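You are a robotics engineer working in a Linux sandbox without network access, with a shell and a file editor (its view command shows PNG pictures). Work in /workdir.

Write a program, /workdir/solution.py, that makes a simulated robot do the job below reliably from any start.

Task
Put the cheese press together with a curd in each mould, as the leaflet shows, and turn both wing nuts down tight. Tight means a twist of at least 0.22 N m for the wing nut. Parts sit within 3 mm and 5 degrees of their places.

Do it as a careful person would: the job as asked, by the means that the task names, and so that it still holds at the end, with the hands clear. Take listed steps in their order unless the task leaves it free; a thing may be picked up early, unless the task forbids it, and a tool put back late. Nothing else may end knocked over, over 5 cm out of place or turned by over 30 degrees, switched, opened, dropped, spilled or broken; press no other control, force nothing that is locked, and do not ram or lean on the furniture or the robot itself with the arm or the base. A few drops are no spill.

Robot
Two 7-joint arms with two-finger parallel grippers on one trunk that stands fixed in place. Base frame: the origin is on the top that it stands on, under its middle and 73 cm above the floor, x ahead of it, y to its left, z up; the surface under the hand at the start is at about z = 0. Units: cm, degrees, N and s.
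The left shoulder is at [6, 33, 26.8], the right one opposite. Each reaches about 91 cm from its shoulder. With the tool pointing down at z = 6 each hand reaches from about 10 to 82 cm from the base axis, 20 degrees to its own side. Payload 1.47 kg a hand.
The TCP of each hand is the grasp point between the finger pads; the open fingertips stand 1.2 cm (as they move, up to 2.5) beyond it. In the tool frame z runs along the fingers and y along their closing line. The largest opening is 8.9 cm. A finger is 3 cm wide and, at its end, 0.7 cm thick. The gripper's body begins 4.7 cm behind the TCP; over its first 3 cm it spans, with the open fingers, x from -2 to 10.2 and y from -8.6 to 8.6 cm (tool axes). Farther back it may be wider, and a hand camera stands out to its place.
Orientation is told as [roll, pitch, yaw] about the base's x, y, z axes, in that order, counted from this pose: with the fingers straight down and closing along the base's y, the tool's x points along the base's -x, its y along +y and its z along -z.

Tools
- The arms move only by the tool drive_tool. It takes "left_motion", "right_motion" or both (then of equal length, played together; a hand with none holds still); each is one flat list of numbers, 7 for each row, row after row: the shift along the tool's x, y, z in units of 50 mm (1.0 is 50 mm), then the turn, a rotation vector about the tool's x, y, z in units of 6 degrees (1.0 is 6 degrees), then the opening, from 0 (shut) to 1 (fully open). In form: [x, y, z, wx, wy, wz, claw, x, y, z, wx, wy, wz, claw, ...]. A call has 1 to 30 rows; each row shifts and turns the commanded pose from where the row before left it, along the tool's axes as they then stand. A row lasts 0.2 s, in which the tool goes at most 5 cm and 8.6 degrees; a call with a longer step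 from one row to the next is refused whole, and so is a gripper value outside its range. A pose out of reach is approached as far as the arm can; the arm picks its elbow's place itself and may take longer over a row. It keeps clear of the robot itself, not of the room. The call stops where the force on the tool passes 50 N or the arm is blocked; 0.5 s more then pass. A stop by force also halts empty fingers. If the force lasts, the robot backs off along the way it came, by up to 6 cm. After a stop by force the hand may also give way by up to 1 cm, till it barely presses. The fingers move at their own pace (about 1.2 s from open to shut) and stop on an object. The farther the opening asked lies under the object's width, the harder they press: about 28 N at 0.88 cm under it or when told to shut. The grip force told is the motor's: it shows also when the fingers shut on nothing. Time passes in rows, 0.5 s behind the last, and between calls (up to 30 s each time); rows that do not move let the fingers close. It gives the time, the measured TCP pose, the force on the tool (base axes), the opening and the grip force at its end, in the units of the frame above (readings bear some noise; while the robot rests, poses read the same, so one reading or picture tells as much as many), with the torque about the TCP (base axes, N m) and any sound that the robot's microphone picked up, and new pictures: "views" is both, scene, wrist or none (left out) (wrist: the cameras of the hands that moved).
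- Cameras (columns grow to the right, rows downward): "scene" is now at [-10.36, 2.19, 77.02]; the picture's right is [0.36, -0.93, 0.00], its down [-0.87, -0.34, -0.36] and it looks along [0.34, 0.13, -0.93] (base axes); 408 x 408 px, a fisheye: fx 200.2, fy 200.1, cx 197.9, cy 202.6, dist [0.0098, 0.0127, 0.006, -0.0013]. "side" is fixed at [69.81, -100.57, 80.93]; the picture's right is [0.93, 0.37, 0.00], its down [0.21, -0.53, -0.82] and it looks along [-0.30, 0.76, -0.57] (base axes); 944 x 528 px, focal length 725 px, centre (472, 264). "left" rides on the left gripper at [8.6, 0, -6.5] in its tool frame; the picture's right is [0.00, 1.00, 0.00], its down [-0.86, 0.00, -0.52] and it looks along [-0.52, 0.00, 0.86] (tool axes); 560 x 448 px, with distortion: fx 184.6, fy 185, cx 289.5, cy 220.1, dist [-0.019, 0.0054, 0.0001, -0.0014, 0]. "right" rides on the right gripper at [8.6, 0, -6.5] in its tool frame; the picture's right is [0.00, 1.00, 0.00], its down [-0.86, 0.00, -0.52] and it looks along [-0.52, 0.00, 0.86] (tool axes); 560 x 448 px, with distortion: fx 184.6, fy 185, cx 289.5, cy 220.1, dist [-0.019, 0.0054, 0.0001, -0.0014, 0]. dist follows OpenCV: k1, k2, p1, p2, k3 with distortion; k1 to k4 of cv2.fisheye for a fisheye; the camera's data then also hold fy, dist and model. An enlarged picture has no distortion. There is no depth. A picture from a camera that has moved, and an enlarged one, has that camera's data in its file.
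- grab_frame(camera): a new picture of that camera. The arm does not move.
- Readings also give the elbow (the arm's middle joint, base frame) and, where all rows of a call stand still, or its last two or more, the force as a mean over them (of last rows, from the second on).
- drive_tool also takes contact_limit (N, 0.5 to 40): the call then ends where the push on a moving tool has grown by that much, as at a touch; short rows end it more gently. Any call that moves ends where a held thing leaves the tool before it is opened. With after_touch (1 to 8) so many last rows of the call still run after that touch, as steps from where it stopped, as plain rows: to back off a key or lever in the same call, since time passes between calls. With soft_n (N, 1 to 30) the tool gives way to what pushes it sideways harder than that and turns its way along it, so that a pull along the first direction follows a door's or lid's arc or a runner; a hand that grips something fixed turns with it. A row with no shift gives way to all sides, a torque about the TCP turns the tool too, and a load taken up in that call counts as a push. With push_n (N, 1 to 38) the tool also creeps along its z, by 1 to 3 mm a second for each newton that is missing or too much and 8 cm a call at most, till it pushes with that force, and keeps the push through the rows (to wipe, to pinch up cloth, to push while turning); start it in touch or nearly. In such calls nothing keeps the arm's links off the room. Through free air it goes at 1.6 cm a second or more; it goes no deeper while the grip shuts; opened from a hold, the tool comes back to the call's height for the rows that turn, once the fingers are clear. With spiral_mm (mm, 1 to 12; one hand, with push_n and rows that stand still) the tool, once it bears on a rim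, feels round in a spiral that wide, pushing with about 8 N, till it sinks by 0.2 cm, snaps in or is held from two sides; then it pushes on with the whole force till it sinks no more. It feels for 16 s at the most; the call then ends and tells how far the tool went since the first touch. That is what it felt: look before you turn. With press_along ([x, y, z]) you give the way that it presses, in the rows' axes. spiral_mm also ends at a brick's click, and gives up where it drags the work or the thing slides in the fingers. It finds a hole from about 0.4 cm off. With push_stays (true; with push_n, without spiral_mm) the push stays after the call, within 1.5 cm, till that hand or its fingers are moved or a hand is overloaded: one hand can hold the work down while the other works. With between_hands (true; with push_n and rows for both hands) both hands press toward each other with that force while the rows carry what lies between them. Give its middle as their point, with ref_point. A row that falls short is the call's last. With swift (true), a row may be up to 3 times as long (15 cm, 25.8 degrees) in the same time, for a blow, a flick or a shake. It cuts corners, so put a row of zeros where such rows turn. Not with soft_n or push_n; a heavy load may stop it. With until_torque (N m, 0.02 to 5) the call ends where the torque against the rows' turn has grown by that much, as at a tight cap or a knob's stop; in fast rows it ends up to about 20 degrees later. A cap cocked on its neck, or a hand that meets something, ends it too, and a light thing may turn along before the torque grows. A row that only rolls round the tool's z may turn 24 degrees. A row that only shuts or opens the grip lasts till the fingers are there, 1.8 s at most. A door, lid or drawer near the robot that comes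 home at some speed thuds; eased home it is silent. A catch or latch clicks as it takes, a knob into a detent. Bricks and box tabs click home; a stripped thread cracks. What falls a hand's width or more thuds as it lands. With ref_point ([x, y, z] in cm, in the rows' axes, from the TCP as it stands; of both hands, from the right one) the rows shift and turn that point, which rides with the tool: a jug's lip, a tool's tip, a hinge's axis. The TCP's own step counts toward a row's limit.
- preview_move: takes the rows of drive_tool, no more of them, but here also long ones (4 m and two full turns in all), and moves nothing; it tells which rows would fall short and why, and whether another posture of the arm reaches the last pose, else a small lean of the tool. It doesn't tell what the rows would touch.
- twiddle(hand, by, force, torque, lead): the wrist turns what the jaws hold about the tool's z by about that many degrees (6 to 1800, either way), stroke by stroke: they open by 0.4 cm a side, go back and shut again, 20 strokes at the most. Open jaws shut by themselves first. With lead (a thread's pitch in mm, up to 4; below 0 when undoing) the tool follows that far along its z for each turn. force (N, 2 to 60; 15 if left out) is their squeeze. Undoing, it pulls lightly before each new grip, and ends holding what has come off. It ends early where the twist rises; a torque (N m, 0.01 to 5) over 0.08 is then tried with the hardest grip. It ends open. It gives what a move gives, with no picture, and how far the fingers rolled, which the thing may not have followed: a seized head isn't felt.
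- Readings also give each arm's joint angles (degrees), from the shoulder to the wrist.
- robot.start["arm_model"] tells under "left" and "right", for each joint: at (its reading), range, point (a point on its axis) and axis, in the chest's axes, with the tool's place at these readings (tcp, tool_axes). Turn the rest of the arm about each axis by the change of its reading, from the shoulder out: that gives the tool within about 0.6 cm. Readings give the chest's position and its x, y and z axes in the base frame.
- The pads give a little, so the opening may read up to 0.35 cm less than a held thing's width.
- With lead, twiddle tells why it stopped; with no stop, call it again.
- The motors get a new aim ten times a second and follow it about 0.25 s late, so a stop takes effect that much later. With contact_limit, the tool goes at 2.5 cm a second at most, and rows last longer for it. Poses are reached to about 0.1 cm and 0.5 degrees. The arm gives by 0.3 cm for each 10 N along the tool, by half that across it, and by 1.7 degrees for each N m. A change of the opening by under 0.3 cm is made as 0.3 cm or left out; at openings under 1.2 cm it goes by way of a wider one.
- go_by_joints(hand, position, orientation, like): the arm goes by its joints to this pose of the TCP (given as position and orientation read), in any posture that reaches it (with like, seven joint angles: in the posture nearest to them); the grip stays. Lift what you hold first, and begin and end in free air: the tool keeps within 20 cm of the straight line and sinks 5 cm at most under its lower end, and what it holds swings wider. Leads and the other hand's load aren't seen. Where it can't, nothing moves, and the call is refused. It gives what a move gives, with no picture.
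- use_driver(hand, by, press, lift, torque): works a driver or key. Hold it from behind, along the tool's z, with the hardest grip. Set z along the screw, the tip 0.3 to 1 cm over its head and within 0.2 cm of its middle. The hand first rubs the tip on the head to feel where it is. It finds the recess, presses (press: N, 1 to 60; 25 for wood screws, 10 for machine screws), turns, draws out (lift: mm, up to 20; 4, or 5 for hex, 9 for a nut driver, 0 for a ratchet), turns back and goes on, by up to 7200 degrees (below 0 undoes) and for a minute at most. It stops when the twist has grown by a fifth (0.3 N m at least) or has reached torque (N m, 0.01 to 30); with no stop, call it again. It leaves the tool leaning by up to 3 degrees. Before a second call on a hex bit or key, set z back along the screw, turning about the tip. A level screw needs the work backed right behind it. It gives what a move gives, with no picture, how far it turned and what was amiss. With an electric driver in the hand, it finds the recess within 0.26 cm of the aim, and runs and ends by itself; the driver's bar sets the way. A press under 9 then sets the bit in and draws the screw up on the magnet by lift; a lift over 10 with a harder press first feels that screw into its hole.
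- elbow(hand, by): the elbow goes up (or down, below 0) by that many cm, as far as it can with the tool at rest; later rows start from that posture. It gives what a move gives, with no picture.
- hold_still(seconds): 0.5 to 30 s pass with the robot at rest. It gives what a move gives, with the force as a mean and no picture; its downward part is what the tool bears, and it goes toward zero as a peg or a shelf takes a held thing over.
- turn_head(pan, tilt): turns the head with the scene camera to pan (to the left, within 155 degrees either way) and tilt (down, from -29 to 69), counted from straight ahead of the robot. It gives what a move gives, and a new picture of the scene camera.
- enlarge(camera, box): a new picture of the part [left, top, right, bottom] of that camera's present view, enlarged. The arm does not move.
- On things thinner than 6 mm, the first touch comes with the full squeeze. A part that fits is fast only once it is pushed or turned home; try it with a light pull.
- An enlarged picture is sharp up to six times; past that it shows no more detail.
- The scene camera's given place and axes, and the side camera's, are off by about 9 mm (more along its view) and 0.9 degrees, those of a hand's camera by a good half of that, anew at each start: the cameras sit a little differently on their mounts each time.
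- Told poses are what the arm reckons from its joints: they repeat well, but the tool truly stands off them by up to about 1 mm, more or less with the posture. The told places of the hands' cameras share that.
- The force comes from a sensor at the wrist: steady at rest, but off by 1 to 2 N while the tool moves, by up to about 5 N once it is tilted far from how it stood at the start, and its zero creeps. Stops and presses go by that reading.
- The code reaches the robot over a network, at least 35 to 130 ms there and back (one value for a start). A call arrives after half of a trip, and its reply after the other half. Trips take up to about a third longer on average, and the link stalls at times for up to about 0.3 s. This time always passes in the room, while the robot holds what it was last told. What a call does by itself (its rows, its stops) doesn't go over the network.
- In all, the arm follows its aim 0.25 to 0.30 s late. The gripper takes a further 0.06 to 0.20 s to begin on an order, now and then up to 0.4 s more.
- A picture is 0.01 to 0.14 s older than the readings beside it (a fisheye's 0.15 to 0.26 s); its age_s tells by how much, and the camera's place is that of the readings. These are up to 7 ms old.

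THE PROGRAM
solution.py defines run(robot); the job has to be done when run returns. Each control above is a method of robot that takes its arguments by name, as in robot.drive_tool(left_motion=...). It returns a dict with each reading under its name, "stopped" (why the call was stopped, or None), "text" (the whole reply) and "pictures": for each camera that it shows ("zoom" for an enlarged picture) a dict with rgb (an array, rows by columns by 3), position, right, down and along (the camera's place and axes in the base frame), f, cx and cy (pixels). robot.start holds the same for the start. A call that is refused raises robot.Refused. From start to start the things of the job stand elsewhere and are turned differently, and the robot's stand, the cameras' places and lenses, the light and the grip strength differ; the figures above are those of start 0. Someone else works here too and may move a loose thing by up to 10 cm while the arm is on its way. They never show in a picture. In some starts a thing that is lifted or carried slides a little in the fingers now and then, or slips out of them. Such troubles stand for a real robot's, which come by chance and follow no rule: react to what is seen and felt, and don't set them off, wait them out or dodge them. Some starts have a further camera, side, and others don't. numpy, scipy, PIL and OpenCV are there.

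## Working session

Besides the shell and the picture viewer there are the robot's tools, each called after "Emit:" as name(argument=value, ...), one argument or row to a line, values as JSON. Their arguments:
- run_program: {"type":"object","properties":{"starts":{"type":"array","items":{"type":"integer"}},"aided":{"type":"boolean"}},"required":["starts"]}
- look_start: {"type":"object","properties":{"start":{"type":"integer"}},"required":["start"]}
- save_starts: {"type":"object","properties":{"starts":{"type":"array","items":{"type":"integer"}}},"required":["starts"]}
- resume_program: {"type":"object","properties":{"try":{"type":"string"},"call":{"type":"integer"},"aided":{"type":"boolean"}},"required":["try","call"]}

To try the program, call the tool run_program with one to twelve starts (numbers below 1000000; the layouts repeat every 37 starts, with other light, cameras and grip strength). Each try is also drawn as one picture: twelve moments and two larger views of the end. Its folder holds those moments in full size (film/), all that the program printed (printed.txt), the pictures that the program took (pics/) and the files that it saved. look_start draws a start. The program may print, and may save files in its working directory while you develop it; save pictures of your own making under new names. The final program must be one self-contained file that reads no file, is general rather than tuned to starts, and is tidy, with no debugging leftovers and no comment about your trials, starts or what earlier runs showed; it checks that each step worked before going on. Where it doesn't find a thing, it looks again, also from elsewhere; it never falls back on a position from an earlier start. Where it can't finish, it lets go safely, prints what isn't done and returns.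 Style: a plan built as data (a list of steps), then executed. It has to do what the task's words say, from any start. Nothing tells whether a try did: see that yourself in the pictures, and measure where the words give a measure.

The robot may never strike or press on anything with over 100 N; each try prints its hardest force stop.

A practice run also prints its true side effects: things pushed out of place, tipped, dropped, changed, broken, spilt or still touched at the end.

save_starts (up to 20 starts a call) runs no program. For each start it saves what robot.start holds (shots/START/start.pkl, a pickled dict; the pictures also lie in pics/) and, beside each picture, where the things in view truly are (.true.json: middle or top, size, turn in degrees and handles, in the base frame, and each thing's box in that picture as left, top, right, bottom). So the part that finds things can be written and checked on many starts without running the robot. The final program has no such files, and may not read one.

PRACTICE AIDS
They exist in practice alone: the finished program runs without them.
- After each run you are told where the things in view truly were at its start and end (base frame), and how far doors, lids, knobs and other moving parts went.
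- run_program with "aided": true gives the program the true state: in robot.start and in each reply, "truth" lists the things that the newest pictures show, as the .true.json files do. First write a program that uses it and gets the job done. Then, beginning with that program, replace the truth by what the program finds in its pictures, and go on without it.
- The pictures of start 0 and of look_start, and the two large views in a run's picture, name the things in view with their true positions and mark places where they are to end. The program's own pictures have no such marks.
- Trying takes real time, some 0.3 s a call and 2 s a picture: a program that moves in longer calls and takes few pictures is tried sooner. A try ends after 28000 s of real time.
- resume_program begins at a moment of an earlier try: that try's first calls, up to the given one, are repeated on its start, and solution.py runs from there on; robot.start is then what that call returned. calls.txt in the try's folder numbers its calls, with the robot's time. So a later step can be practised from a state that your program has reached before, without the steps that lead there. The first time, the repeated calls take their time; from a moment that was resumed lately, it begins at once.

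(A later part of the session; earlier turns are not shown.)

View /workdir/tmp/a.png

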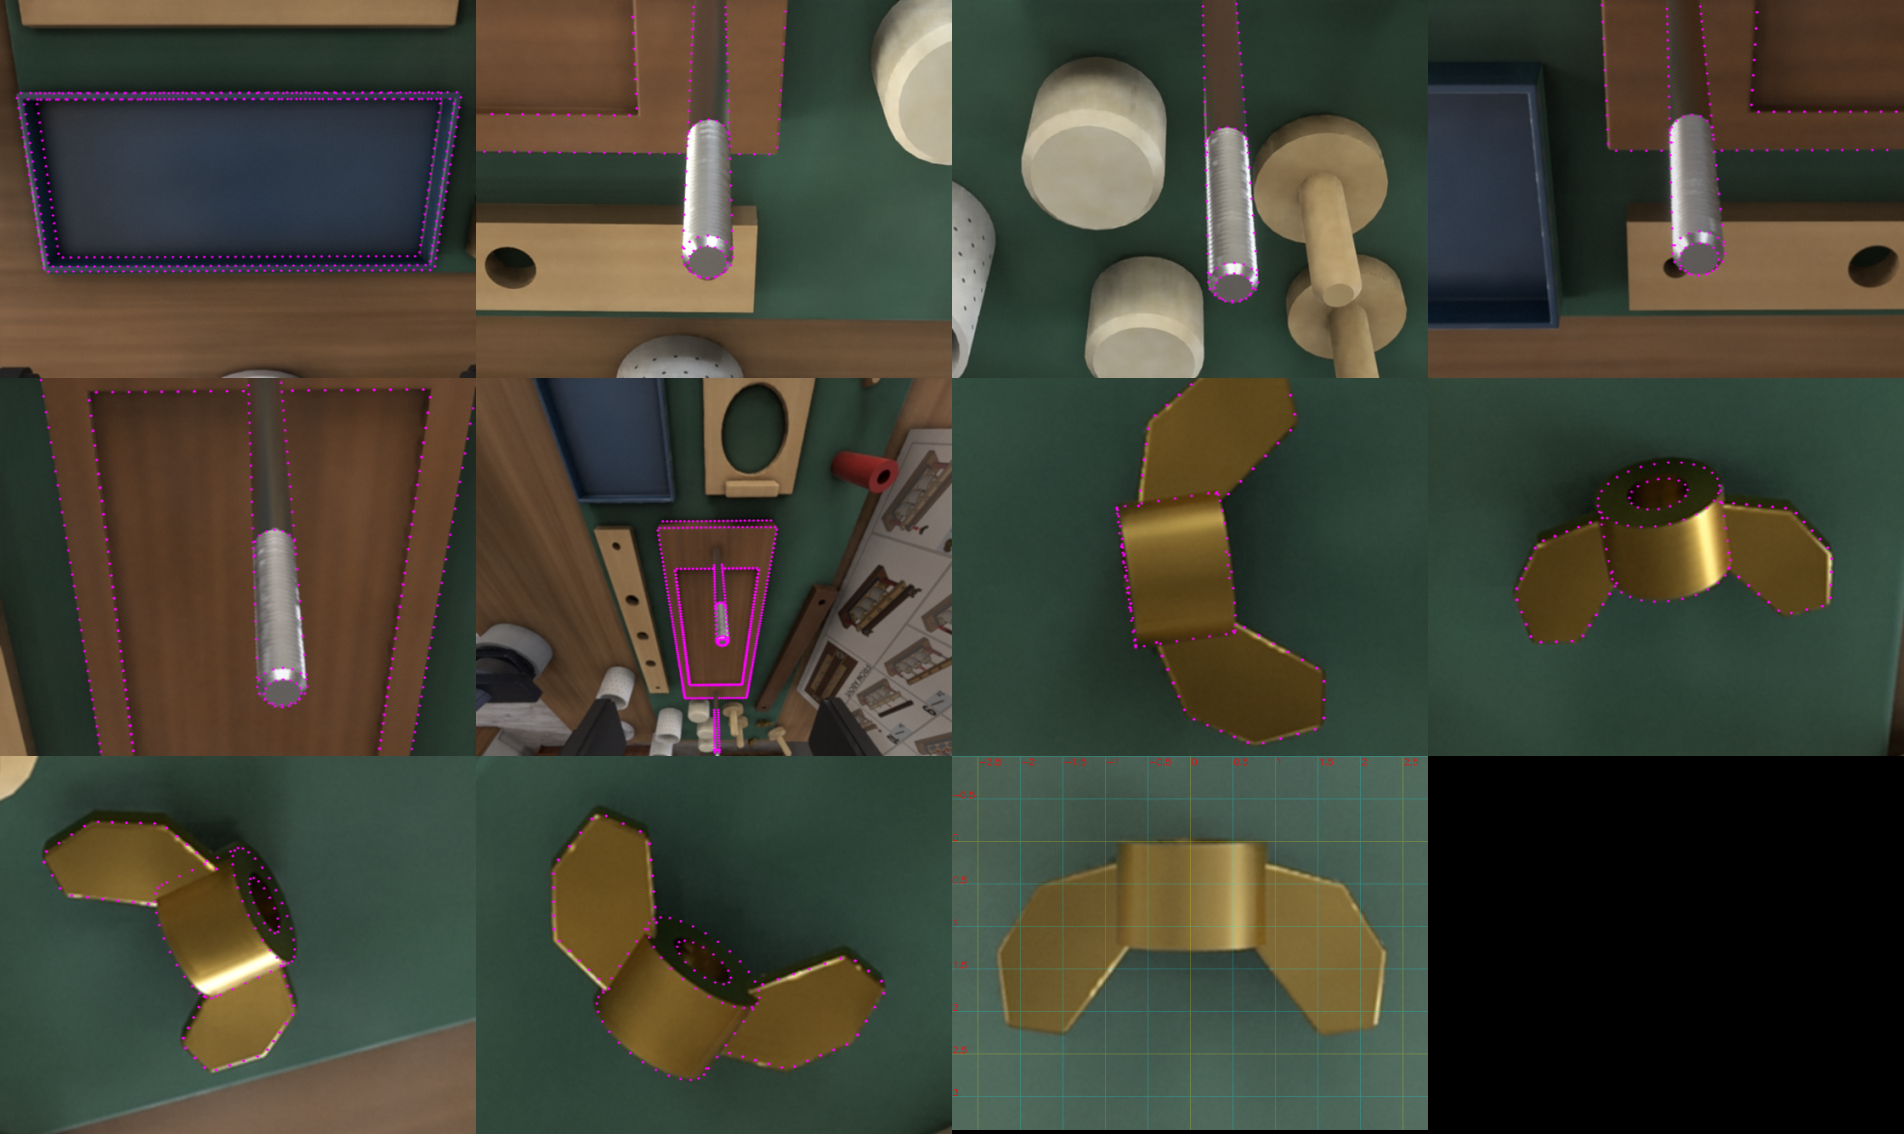

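```bash
cd /workdir; ls; ls dev src runs; cat src/a_geometry.py
```

```text
dev
pics
runs
shots
solution.py
src
start0
tmp
dev:
cal0.py
cal1.py
devcam.py
dims.py
e1.py
e2.py
explib.py
m2.py
meas.py
mont.py
ov.py
truth.py

runs:
003_start0
004_start0
005_start0
006_start0
007_start0

src:
a_geometry.py
c_fit.py
"""Puts the cheese press together as its leaflet shows and turns both wing nuts down tight.

Units are cm, degrees and N. A pose is a 4 x 4 matrix in the robot's base frame.
"""
import functools
import itertools
from dataclasses import dataclass

import cv2
import numpy as np
from scipy import ndimage
from scipy.optimize import least_squares
from scipy.spatial import ConvexHull
from scipy.spatial.transform import Rotation

# ---------------------------------------------------------------- geometry

X, Y, Z = np.eye(3)


def turn(vector):
    """Rotation matrix (or matrices) of a rotation vector in degrees."""
    return Rotation.from_rotvec(vector, degrees=True).as_matrix()


def turn_vector(matrix):
    return Rotation.from_matrix(matrix).as_rotvec(degrees=True)


def pose(place=(0, 0, 0), axes=np.eye(3)):
    result = np.eye(4)
    result[:3, :3], result[:3, 3] = axes, place
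    return result


def spin(vector):
    return pose(axes=turn(vector))


def inverse(frame):
    return pose(-frame[:3, :3].T @ frame[:3, 3], frame[:3, :3].T)


def carry(frame, points):
    return np.asarray(points) @ frame[:3, :3].T + frame[:3, 3]


def unit(vectors):
    return vectors / np.maximum(np.linalg.norm(vectors, axis=-1, keepdims=True), 1e-12)


def wrap(angle):
    return (angle + 180) % 360 - 180


def heading(vector):
    return np.degrees(np.arctan2(vector[1], vector[0]))


def swing(start, end):
    """Rotation vector of the shortest turn that takes one direction to another."""
    axis = np.cross(start, end)
    return unit(axis) * np.degrees(np.arctan2(np.linalg.norm(axis), np.dot(start, end)))


def lean(frame):
    """Angle between a frame's z and the vertical."""
    return np.degrees(np.arccos(np.clip(frame[2, 2], -1, 1)))


class Convex:
    """The convex hull of some corners, less some convex holes."""

    def __init__(self, corners, holes=()):
        self.corners, self.holes = np.asarray(corners, float), holes
        planes = np.unique(ConvexHull(self.corners).equations.round(6), axis=0)
        self.normals, self.offsets = planes[:, :3].T, planes[:, 3]

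    def distance(self, points):
        gap = (points @ self.normals + self.offsets).max(-1)
        for hole in self.holes:
            gap = np.maximum(gap, -hole.distance(points))
        return gap

    def span(self, points, rays, grow):
        """How far along each ray it enters and leaves the hull."""
        height = points @ self.normals + self.offsets - grow
        slope = rays @ self.normals
        slope[np.abs(slope) < 1e-9] = 1e-9
        crossing = -height / slope
        return (np.maximum(np.where(slope < 0, crossing, -1e9).max(1), 0),
                np.minimum(np.where(slope > 0, crossing, 1e9).min(1), 1))

    def hides(self, points, eye, grow):
        rays = eye - points
        enter, leave = self.span(points, rays, grow)
        hidden = leave > enter
        for hole in self.holes:
            hole_enter, hole_leave = hole.span(points, rays, -grow)
            hidden &= (hole_enter > enter) | (hole_leave < leave)
        return hidden


def box(xs, ys, zs, holes=()):
    return Convex(list(itertools.product(xs, ys, zs)), holes)


def circle(radius, z, x=0.0, count=24):
    angle = np.arange(count + 1) * 2 * np.pi / count
    return np.c_[x + radius * np.cos(angle), radius * np.sin(angle), np.full(count + 1, z)]


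def drum(radius, low, high, x=0.0, holes=()):
    return Convex(np.r_[circle(radius, low, x), circle(radius, high, x)], holes)


def rectangle(half_x, half_y, z, x=0.0):
    return np.array([[x + a * half_x, b * half_y, z] for a, b in ((1, 1), (-1, 1), (-1, -1), (1, -1), (1, 1))])


class Shape:
    """A rigid thing: its solids, and the edges that show in a picture.

    paths are polylines, rings are (radius, z, x) and walls are upright cylinders (radius, low, high, x).
    """

    def __init__(self, solids, paths=(), rings=(), walls=(), step=0.5):
        self.solids = solids
        points, tangents, radii = [np.zeros((0, 3))], [np.zeros((0, 3))], []

        def add_line(start, end, radius):
            count = max(1, round(np.linalg.norm(end - start) / step))
            points.append(start + np.outer((np.arange(count) + 0.5) / count, end - start))
            tangents.append(np.tile(unit(end - start), (count, 1)))
            radii.extend([radius] * count)

        for path in paths:
            for start, end in zip(path, path[1:]):
                add_line(start, end, 0)
        for radius, z, x in rings:
            ring = circle(radius, z, x, max(16, round(2 * np.pi * radius / step)))[:-1]
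            points.append(ring)
            tangents.append(unit(np.cross(Z, ring - x * X)))
            radii.extend([0] * len(ring))
        for radius, low, high, x in walls:
            for side in (-1, 1):
                add_line(np.array([x, 0, low]), np.array([x, 0, high]), side * radius)
        self.points, self.tangents, self.radii = np.vstack(points), np.vstack(tangents), np.array(radii)
        self.corners = np.vstack([solid.corners for solid in solids])
        self.middle = (self.corners.min(0) + self.corners.max(0)) / 2
        self.reach = np.linalg.norm(self.corners - self.middle, axis=1).max()

    def outline(self, eye):
        """The edge points, with those of the walls put on their silhouettes as seen from eye."""
        toward = (eye - self.points) * [1, 1, 0]
        share = np.clip(self.radii / np.maximum(np.linalg.norm(toward, axis=1), 1e-6), -1, 1)[:, None]
        toward = unit(toward)
        return self.points + self.radii[:, None] * (share * toward + np.sqrt(1 - share ** 2) * np.cross(Z, toward))

    def distance(self, points):
        return np.min([solid.distance(points) for solid in self.solids], axis=0)

    def hides(self, points, eye, grow):
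        return np.any([solid.hides(points, eye, grow) for solid in self.solids], axis=0)

    def layer(self, inner, outer, count):
        """Points that lie between two distances from the surface."""
        low, high = self.corners.min(0) - outer, self.corners.max(0) + outer
        points = np.random.default_rng(0).uniform(low, high, (60000, 3))
        gap = self.distance(points)
        return points[(gap > inner) & (gap < outer)][:count]

    def skin(self):
        return np.r_[self.layer(-0.15, 0.0, int(12 * self.reach ** 2) + 200), self.points[self.radii == 0]]
```

```bash
cd /workdir; cat src/c_fit.py; cat dev/explib.py; cat dev/cal1.py; cat dev/dims.py
```

```text
# ---------------------------------------------------------------- pictures

class View:
    """An undistorted picture, its camera, and the things known to stand in the way."""

    def __init__(self, picture, correction):
        left, _, right = np.linalg.svd(np.array([picture[k] for k in ("right", "down", "along")]).T)
        self.told = pose(picture["position"], left @ right)
        self.rgb = picture["rgb"]
        self.focal, self.centre = picture["f"], np.array([picture["cx"], picture["cy"]]) - 0.5
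        self.tone = cv2.GaussianBlur(np.sqrt(self.rgb.astype(np.float32) + 8), (0, 0), 0.7)
        self.hand = []
        self.correct(correction)

    def correct(self, correction):
        self.frame = self.told @ correction
        self.eye = self.frame[:3, 3]

    def project(self, points):
        local = (points - self.eye) @ self.frame[:3, :3]
        depth = np.maximum(local[..., 2], 1e-3)
        return local[..., :2] / depth[..., None] * self.focal + self.centre, depth

    def inside(self, pixels, margin=2):
        return ((pixels >= margin) & (pixels <= np.array(self.rgb.shape[1::-1]) - 1 - margin)).all(-1)

    def open_to(self, points, obstacles):
        """Which points are in the picture and hidden by none of the (shape, pose, growth) obstacles."""
        free = self.inside(self.project(points)[0])
        for shape, frame, grow in [*self.hand, *obstacles]:
            to_middle = carry(frame, shape.middle) - self.eye
            rays = unit(points - self.eye)
            near = free & (np.linalg.norm(np.cross(rays, to_middle), axis=1) < shape.reach + 0.5)
            if near.any():
                back = inverse(frame)
                free[near] = ~shape.hides(carry(back, points[near]), carry(back, self.eye), grow)
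        return free

    def edges_across(self, pixels, normals, reach):
        """The three strongest edges within reach pixels of each point: offsets and strengths."""
        step = max(0.7, reach / 14)
        offsets = np.arange(-np.ceil(reach / step) - 2, np.ceil(reach / step) + 3) * step
        line = pixels[:, None] + offsets[:, None] * normals[:, None]
        along = (normals[:, ::-1] * [1, -1])[:, None] * max(1.2, step)
        profile = sum(cv2.remap(self.tone, (line + k * along).astype(np.float32), None, cv2.INTER_LINEAR,
                                borderMode=cv2.BORDER_REPLICATE) for k in (-1, 0, 1)) / 3
        slope = np.linalg.norm(profile[:, 2:] - profile[:, :-2], axis=2)
        before, peak, after = slope[:, :-2], slope[:, 1:-1], slope[:, 2:]
        strength = np.where((peak > before) & (peak >= after), peak, 0)
        place = offsets[2:-2] + step * (after - before) / np.maximum(2 * (2 * peak - before - after), 1e-6)
        best = np.argsort(-strength, axis=1)[:, :3]
        return np.take_along_axis(place, best, 1), np.take_along_axis(strength, best, 1)


def match_edges(shape, frame, views, obstacles, reach):
    """For each visible edge point: it, the direction across its edge, the size of a pixel there, and
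    the distances to the picture's edges nearby with their strengths."""
    found = []
    for view in views:
        points = carry(frame, shape.outline(carry(inverse(frame), view.eye)))
        seen = view.open_to(points, [(shape, frame, -0.03), *obstacles])
        if seen.sum() < 4:
            continue
        points, tangents = points[seen], shape.tangents[seen] @ frame[:3, :3].T
        pixels, depth = view.project(points)
        normals = unit(view.project(points + 0.01 * tangents)[0] - pixels)[:, ::-1] * [1, -1]
        size = depth / view.focal
        across = np.c_[normals, -((pixels - view.centre) * normals).sum(1) / view.focal] @ view.frame[:3, :3].T
        offsets, strengths = view.edges_across(pixels, normals, max(2.5, reach / np.median(size)))
        found.append((points, across, size, offsets * size[:, None], strengths))
    return [np.concatenate(column) for column in zip(*found)]


@dataclass
class Fit:
    pose: np.ndarray
    support: float
    count: int


def fit_edges(shape, frame, views, obstacles=(), play=(2, 2, 2, 20, 20, 20), axes=np.eye(3), reach=0.6):
    """Moves a shape until its edges lie on those of the pictures.

    play is how far it is expected to shift (cm) and turn (degrees) along and about axes.
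    support is the share of its visible edges that were found.
    """
    start, basis = frame, np.kron(np.eye(2), axes)
    stiffness = basis @ np.diag(1 / np.r_[play[:3], np.radians(play[3:])] ** 2) @ basis.T
    support, count = 0.0, 0
    for width in [w for w in (2, 1.2, 0.8, 0.6, 0.4, 0.3) if w <= reach] + [0.2, 0.12]:
        matches = match_edges(shape, frame, views, obstacles, width)
        if not matches:
            return Fit(start, 0.0, 0)
        points, across, size, offsets, strengths = matches
        middle = carry(frame, shape.middle)
        slopes = np.c_[across, np.cross(points - middle, across)]
        gone = np.r_[middle - carry(start, shape.middle), np.radians(turn_vector(frame[:3, :3] @ start[:3, :3].T))]
        trust = strengths ** 2 / (strengths ** 2 + 0.35 ** 2)
        step = np.zeros(6)
        for spread in np.linspace(0.6, 0.3, 6) * width:
            misses = offsets - (slopes @ step)[:, None]
            weights = trust * np.sqrt(strengths) * np.exp(-0.5 * (misses / np.hypot(spread, 0.5 * size)[:, None]) ** 2)
            weights = weights / (weights.sum(1, keepdims=True) + 0.3) / (0.06 ** 2 + (1.5 * size[:, None]) ** 2)
            step = np.linalg.solve(slopes.T * weights.sum(1) @ slopes + stiffness,
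                                   slopes.T @ (weights * offsets).sum(1) - stiffness @ gone)
        frame = pose(middle + step[:3], turn(np.degrees(step[3:]))) @ pose(-middle) @ frame
        close = np.abs(offsets - (slopes @ step)[:, None]) < np.hypot(0.05, 0.8 * size)[:, None]
        support, count = float((trust * close).max(1).mean()), len(points)
    return Fit(frame, support, count)
import numpy as np, pickle, time, os, sys
from scipy.spatial.transform import Rotation as Ro
np.set_printoptions(precision=3,suppress=True,linewidth=150)
R0=np.diag([-1.,1,-1])
SH={'left':np.array([6,33.]),'right':np.array([6,-33.])}
def rot(v): return Ro.from_rotvec(v,degrees=True).as_matrix()
def ori(r,p,y): return Ro.from_euler('xyz',[r,p,y],degrees=True).as_matrix()@R0
def wrap(a): return (a+180)%360-180
def az(h,p): return np.degrees(np.arctan2(p[1]-SH[h][1],p[0]-SH[h][0]))
def split(h,p,R):
    z=-R[:,2];ax=np.cross([0,0,1],z);n=np.linalg.norm(ax)
    sw=ax/n*np.degrees(np.arctan2(n,z[2])) if n>1e-9 else np.zeros(3)
    Q=rot(-sw)@R@R0
    return sw,wrap(np.degrees(np.arctan2(Q[1,0],Q[0,0]))-az(h,p)-180)
def join(h,p,sw,psi): return rot(sw)@rot([0,0,psi+az(h,p)+180])@R0
MOUNT=np.array([8.6,0,-6.5])
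def look(target,dist,yaw,down,off=10):
    """camera at dist from target, looking down by `down` degrees; yaw of the tool; target `off` degrees above the optical axis"""
    R=ori(0,31.1-(90-down)-off,yaw)
    d=rot([0,0,yaw])@np.array([np.cos(np.radians(down)),0,-np.sin(np.radians(down))])
    return np.array(target,float)-d*dist-R@MOUNT,R
class B:
    def __init__(s,robot): s.r=robot; s.last=robot.start; s.log=[]; s.t0=time.time()
    def pose(s,h): return np.array(s.last[h+'_position']),ori(*s.last[h+'_orientation'])
    def rows(s,h,way,op=1.0,step=4.0):
        p0,Ra=s.pose(h);rows=[]
        for p,R in way:
            p=np.array(p,float)
            s0,y0=split(h,p0,Ra);s1,y1=split(h,p,R)
            ang=np.hypot(np.linalg.norm(s1-s0),abs(y1-y0+az(h,p)-az(h,p0)))
            n=int(max(1,np.ceil(np.linalg.norm(p-p0)/step),np.ceil(ang/7)))
            while True:
                pc,Rc=p0,Ra;rr=[]
                for t in np.arange(1,n+1)/n:
                    q=p0+(p-p0)*t;Q=join(h,q,s0+(s1-s0)*t,y0+(y1-y0)*t)
                    rr.append(list(Rc.T@(q-pc)/5)+list(Ro.from_matrix(Rc.T@Q).as_rotvec(degrees=True)/6)+[op]);pc,Rc=q,Q
                if max(np.linalg.norm(r[3:6]) for r in rr)<8.4/6: break
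                n+=1
            rows+=rr;p0,Ra=p,R
        return rows
    def move(s,h,p,R,op=1.0,step=4.0,quiet=False,**kw):
        while True:
            rows=s.rows(h,[(p,R)],op,step)
            s.last=s.r.drive_tool(**{h+'_motion':[float(x) for r in rows[:30] for x in r]},**kw)
            if len(rows)<=30 or s.last['stopped']: break
        q,Q=s.pose(h)
        if not quiet: print(h,np.round(p,2),'err',(q-p).round(2),Ro.from_matrix(Q@R.T).as_rotvec(degrees=True).round(2),s.last[h+'_joint angles'],s.last['stopped'],round(time.time()-s.t0,1),s.last['clock'])
    def shot(s,h,tag,box=None):
        r=s.r.grab_frame(camera=h) if box is None else s.r.enlarge(camera=h,box=[float(b) for b in box])
        pic=r['pictures'][h if box is None else 'zoom']
        s.log.append(dict(hand=h,tag=tag,pic=pic,box=box,state={k:v for k,v in s.last.items() if k!='pictures'}))
        return pic
    def zoom(s,h,tag,target,size):
        p,R=s.pose(h);C=p+R@MOUNT;A=R@np.array([[0,1,0],[-.856,0,-.517],[-.517,0,.856]]).T
        v=A.T@(np.array(target)-C);u=v[:2]/v[2]*184.6+[289.5,220.1];w=max(47,size/2/v[2]*184.6)
        u=np.clip(u,[w,w*.8],[560-w,448-w*.8])
        return s.shot(h,tag,[u[0]-w,u[1]-w*.8,u[0]+w,u[1]+w*.8])
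    def save(s): pickle.dump(s.log,open('log.pkl','wb'))
import pickle,numpy as np,cv2,sys,time,itertools
from scipy.spatial.transform import Rotation as Ro
from scipy.optimize import least_squares
np.set_printoptions(precision=3,suppress=True,linewidth=150)
L=pickle.load(open(sys.argv[1],'rb'))
def K(p): return np.array([[p['f'],0,p['cx']-.5],[0,p.get('fy',p['f']),p['cy']-.5],[0,0,1]])
def norm(p,uv):
    return cv2.undistortPoints(uv.reshape(-1,1,2).astype(np.float64),K(p),np.array(p.get('dist',np.zeros(5)),float)).reshape(-1,2)
sift=cv2.SIFT_create(contrastThreshold=0.008,enable_precise_upscale=True)
def feat(p):
    g=cv2.cvtColor(p['rgb'],cv2.COLOR_RGB2GRAY)
    k,d=sift.detectAndCompute(g,None)
    n=norm(p,np.array([a.pt for a in k]))
    ok=n[:,1]<0.17
    n=np.c_[n,np.ones(len(n))]
    return (n/np.linalg.norm(n,axis=1)[:,None])[ok],d[ok]
bf=cv2.BFMatcher()
for hand in('right','left'):
  for kind in 'vz':
    P=[l['pic'] for l in L if l['hand']==hand and l['tag'][0]==kind]
    F=[feat(p) for p in P]
    Rs=[np.array([p['right'],p['down'],p['along']]).T for p in P]; Cs=[p['position'] for p in P]
    M=[]
    for i,j in itertools.combinations(range(len(P)),2):
        for x in bf.knnMatch(F[i][1],F[j][1],k=2):
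            if x[0].distance<0.75*x[1].distance: M.append((i,j,F[i][0][x[0].queryIdx],F[j][0][x[0].trainIdx]))
    I=np.array([m[0] for m in M]);J=np.array([m[1] for m in M]);A=np.array([m[2] for m in M]);B=np.array([m[3] for m in M])
    Rs=np.array(Rs);Cs=np.array(Cs)
    def res(x,ok,free=False):
        dR=Ro.from_rotvec(x[3:6],degrees=True).as_matrix()
        R=Rs@dR;C=Cs+Rs@x[:3]
        if free:
            e=x[6:].reshape(-1,6);R=Ro.from_rotvec(e[:,3:],degrees=True).as_matrix()@R;C=C+e[:,:3]
        a=np.einsum('nij,nj->ni',R[I[ok]],A[ok]);b=np.einsum('nij,nj->ni',R[J[ok]],B[ok]);t=C[J[ok]]-C[I[ok]]
        na=np.cross(t,a);nb=np.cross(t,b)
        r=np.sum(na*b,1)/np.sqrt((na**2).sum(1)+(nb**2).sum(1))*P[0]['f']
        return np.r_[r/0.3,(e/[.03,.03,.03,.04,.04,.04]).ravel()] if free else r
    x=np.zeros(6);al=np.ones(len(I),bool)
    for th in(10,4,2,1.2):
        ok=np.abs(res(x,al))<th
        x=least_squares(res,x,args=(ok,),loss='cauchy',f_scale=th/4).x
    print(hand,kind,[len(f[0]) for f in F],len(I),ok.sum(),x,'mad',np.median(np.abs(res(x,ok))))
    s=least_squares(res,np.r_[x,np.zeros(6*len(P))],args=(ok,True),loss='cauchy',f_scale=1.5)
    print('   free',s.x[:6],np.median(np.abs(res(s.x,ok,True)[:ok.sum()]))*.3,s.x[6:].reshape(-1,6).std(0),np.sqrt(np.diag(np.linalg.inv(s.jac.T@s.jac)))[:6])
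# parametric shapes for measuring
def s_base(L=17,W=6.5,H=2.4,l=11.95,w=5.2,d=0.6,rx=14.5,rr=0.4,top=16.5,ch=0.15,rt=0.27,th=12.5):
    return Shape([box((-L,L),(-W,W),(0,H),[box((-l,l),(-w,w),(H-d,H+1))])]+[drum(rr,H,top-ch,x) for x in(-rx,rx)],
      [rectangle(L,W,H),rectangle(L,W,0),rectangle(l,w,H),rectangle(l,w,H-d)],
      [(r,z,x) for x in(-rx,rx) for r,z in((rt,top),(rr,top-ch),(rr,th))],[(rr,H+4,top-ch,x) for x in(-rx,rx)])
def s_pan(L=11.75,W=5,H=2,t=0.3,f=0.3):
    return Shape([box((-L,L),(-W,W),(0,H),[box((t-L,L-t),(t-W,W-t),(f,H+1))])],[rectangle(L,W,H),rectangle(L,W,0),rectangle(L-t,W-t,H),rectangle(L-t,W-t,f)])
def s_holder(L=11.25,W=4.5,H=1,r=3.05,s=6.6,tx=10.65,tl=0.5,tw=2.2,T=3.4):
    return Shape([box((-L,L),(-W,W),(0,H),[drum(r,-1,H+1,x) for x in(-s,0,s)])]+[box((x-tl,x+tl),(-tw,tw),(H,T)) for x in(-tx,tx)],
      [rectangle(L,W,H),rectangle(L,W,0)]+[rectangle(tl,tw,T,x) for x in(-tx,tx)],[(r,z,x) for x in(-s,0,s) for z in(0,H)])
def s_mould(R=2.9,r=2.6,H=6.5,f=0.3):
    return Shape([drum(R,0,H,0,[drum(r,f,H+1)])],[],[(R,0,0),(R,H,0),(r,H,0),(r,f,0)],[(R,0,H,0)],0.4)
def s_curd(R=2.35,H=4.2,c=0.3,r=2.05,c0=.3):
    return Shape([drum(R,c0,H-c)],[],[(R,c0,0),(R,H-c,0),(r,H,0)],[(R,c0,H-c,0)],0.4)
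def s_plunger(R=2.45,h=1.2,r=0.7,H=7.2,c=0.3,rt=0.45):
    return Shape([drum(R,0,h),drum(r,h,H-c)],[],[(R,0,0),(R,h,0),(r,H-c,0),(rt,H,0)],[(R,0,h,0),(r,h+1,H-c,0)],0.4)
def s_spacer(R=1,r=0.47,H=8):
    return Shape([drum(R,0,H,0,[drum(r,-1,H+1)])],[],[(R,0,0),(R,H,0),(r,H,0)],[(R,0,H,0)],0.4)
def s_washer(R=1.4,r=0.45,H=.5):
    return Shape([drum(R,0,H,0,[drum(r,-1,H+1)])],[],[(R,0,0),(R,H,0),(r,H,0)],[],0.25)
def s_guide(L=16,W=2,H=1.4,r=0.47,rx=14.5,R=.85,s=6.6):
    hs=[(r,-rx),(r,rx),(R,-s),(R,0),(R,s)]
    return Shape([box((-L,L),(-W,W),(0,H),[drum(a,-1,H+1,x) for a,x in hs])],[rectangle(L,W,H),rectangle(L,W,0)],[(a,H,x) for a,x in hs])
def s_dark(L=16,W=1.6,H=1.8,r=0.47,rx=14.5):
    hs=[(r,-rx),(r,rx)]
    return Shape([box((-L,L),(-W,W),(0,H),[drum(a,-1,H+1,x) for a,x in hs])],[rectangle(L,W,H),rectangle(L,W,0)],[(a,H,x) for a,x in hs])
def s_nut(R=0.8,r=0.4,H=1.1,t=0.15,x0=0.75,z0=0.2,x1=1.75,z1=0.5,x2=2.3,z2=1.3,x3=2.15,z3=2.05,x4=1.5,z4=2.05,x5=0.75,z5=1.05):
    W=np.array([[x0,z0],[x1,z1],[x2,z2],[x3,z3],[x4,z4],[x5,z5]])
    P=[np.c_[s*W[:,0],np.full(6,y),W[:,1]] for s in(-1,1) for y in(-t,t)]
    return Shape([drum(R,0,H,0,[drum(r,-1,H+1)]),Convex(np.r_[P[0],P[1]]),Convex(np.r_[P[2],P[3]])],P,[(R,0,0),(R,H,0),(r,H,0),(r,0,0)],[(R,0,H,0)],0.2)
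```

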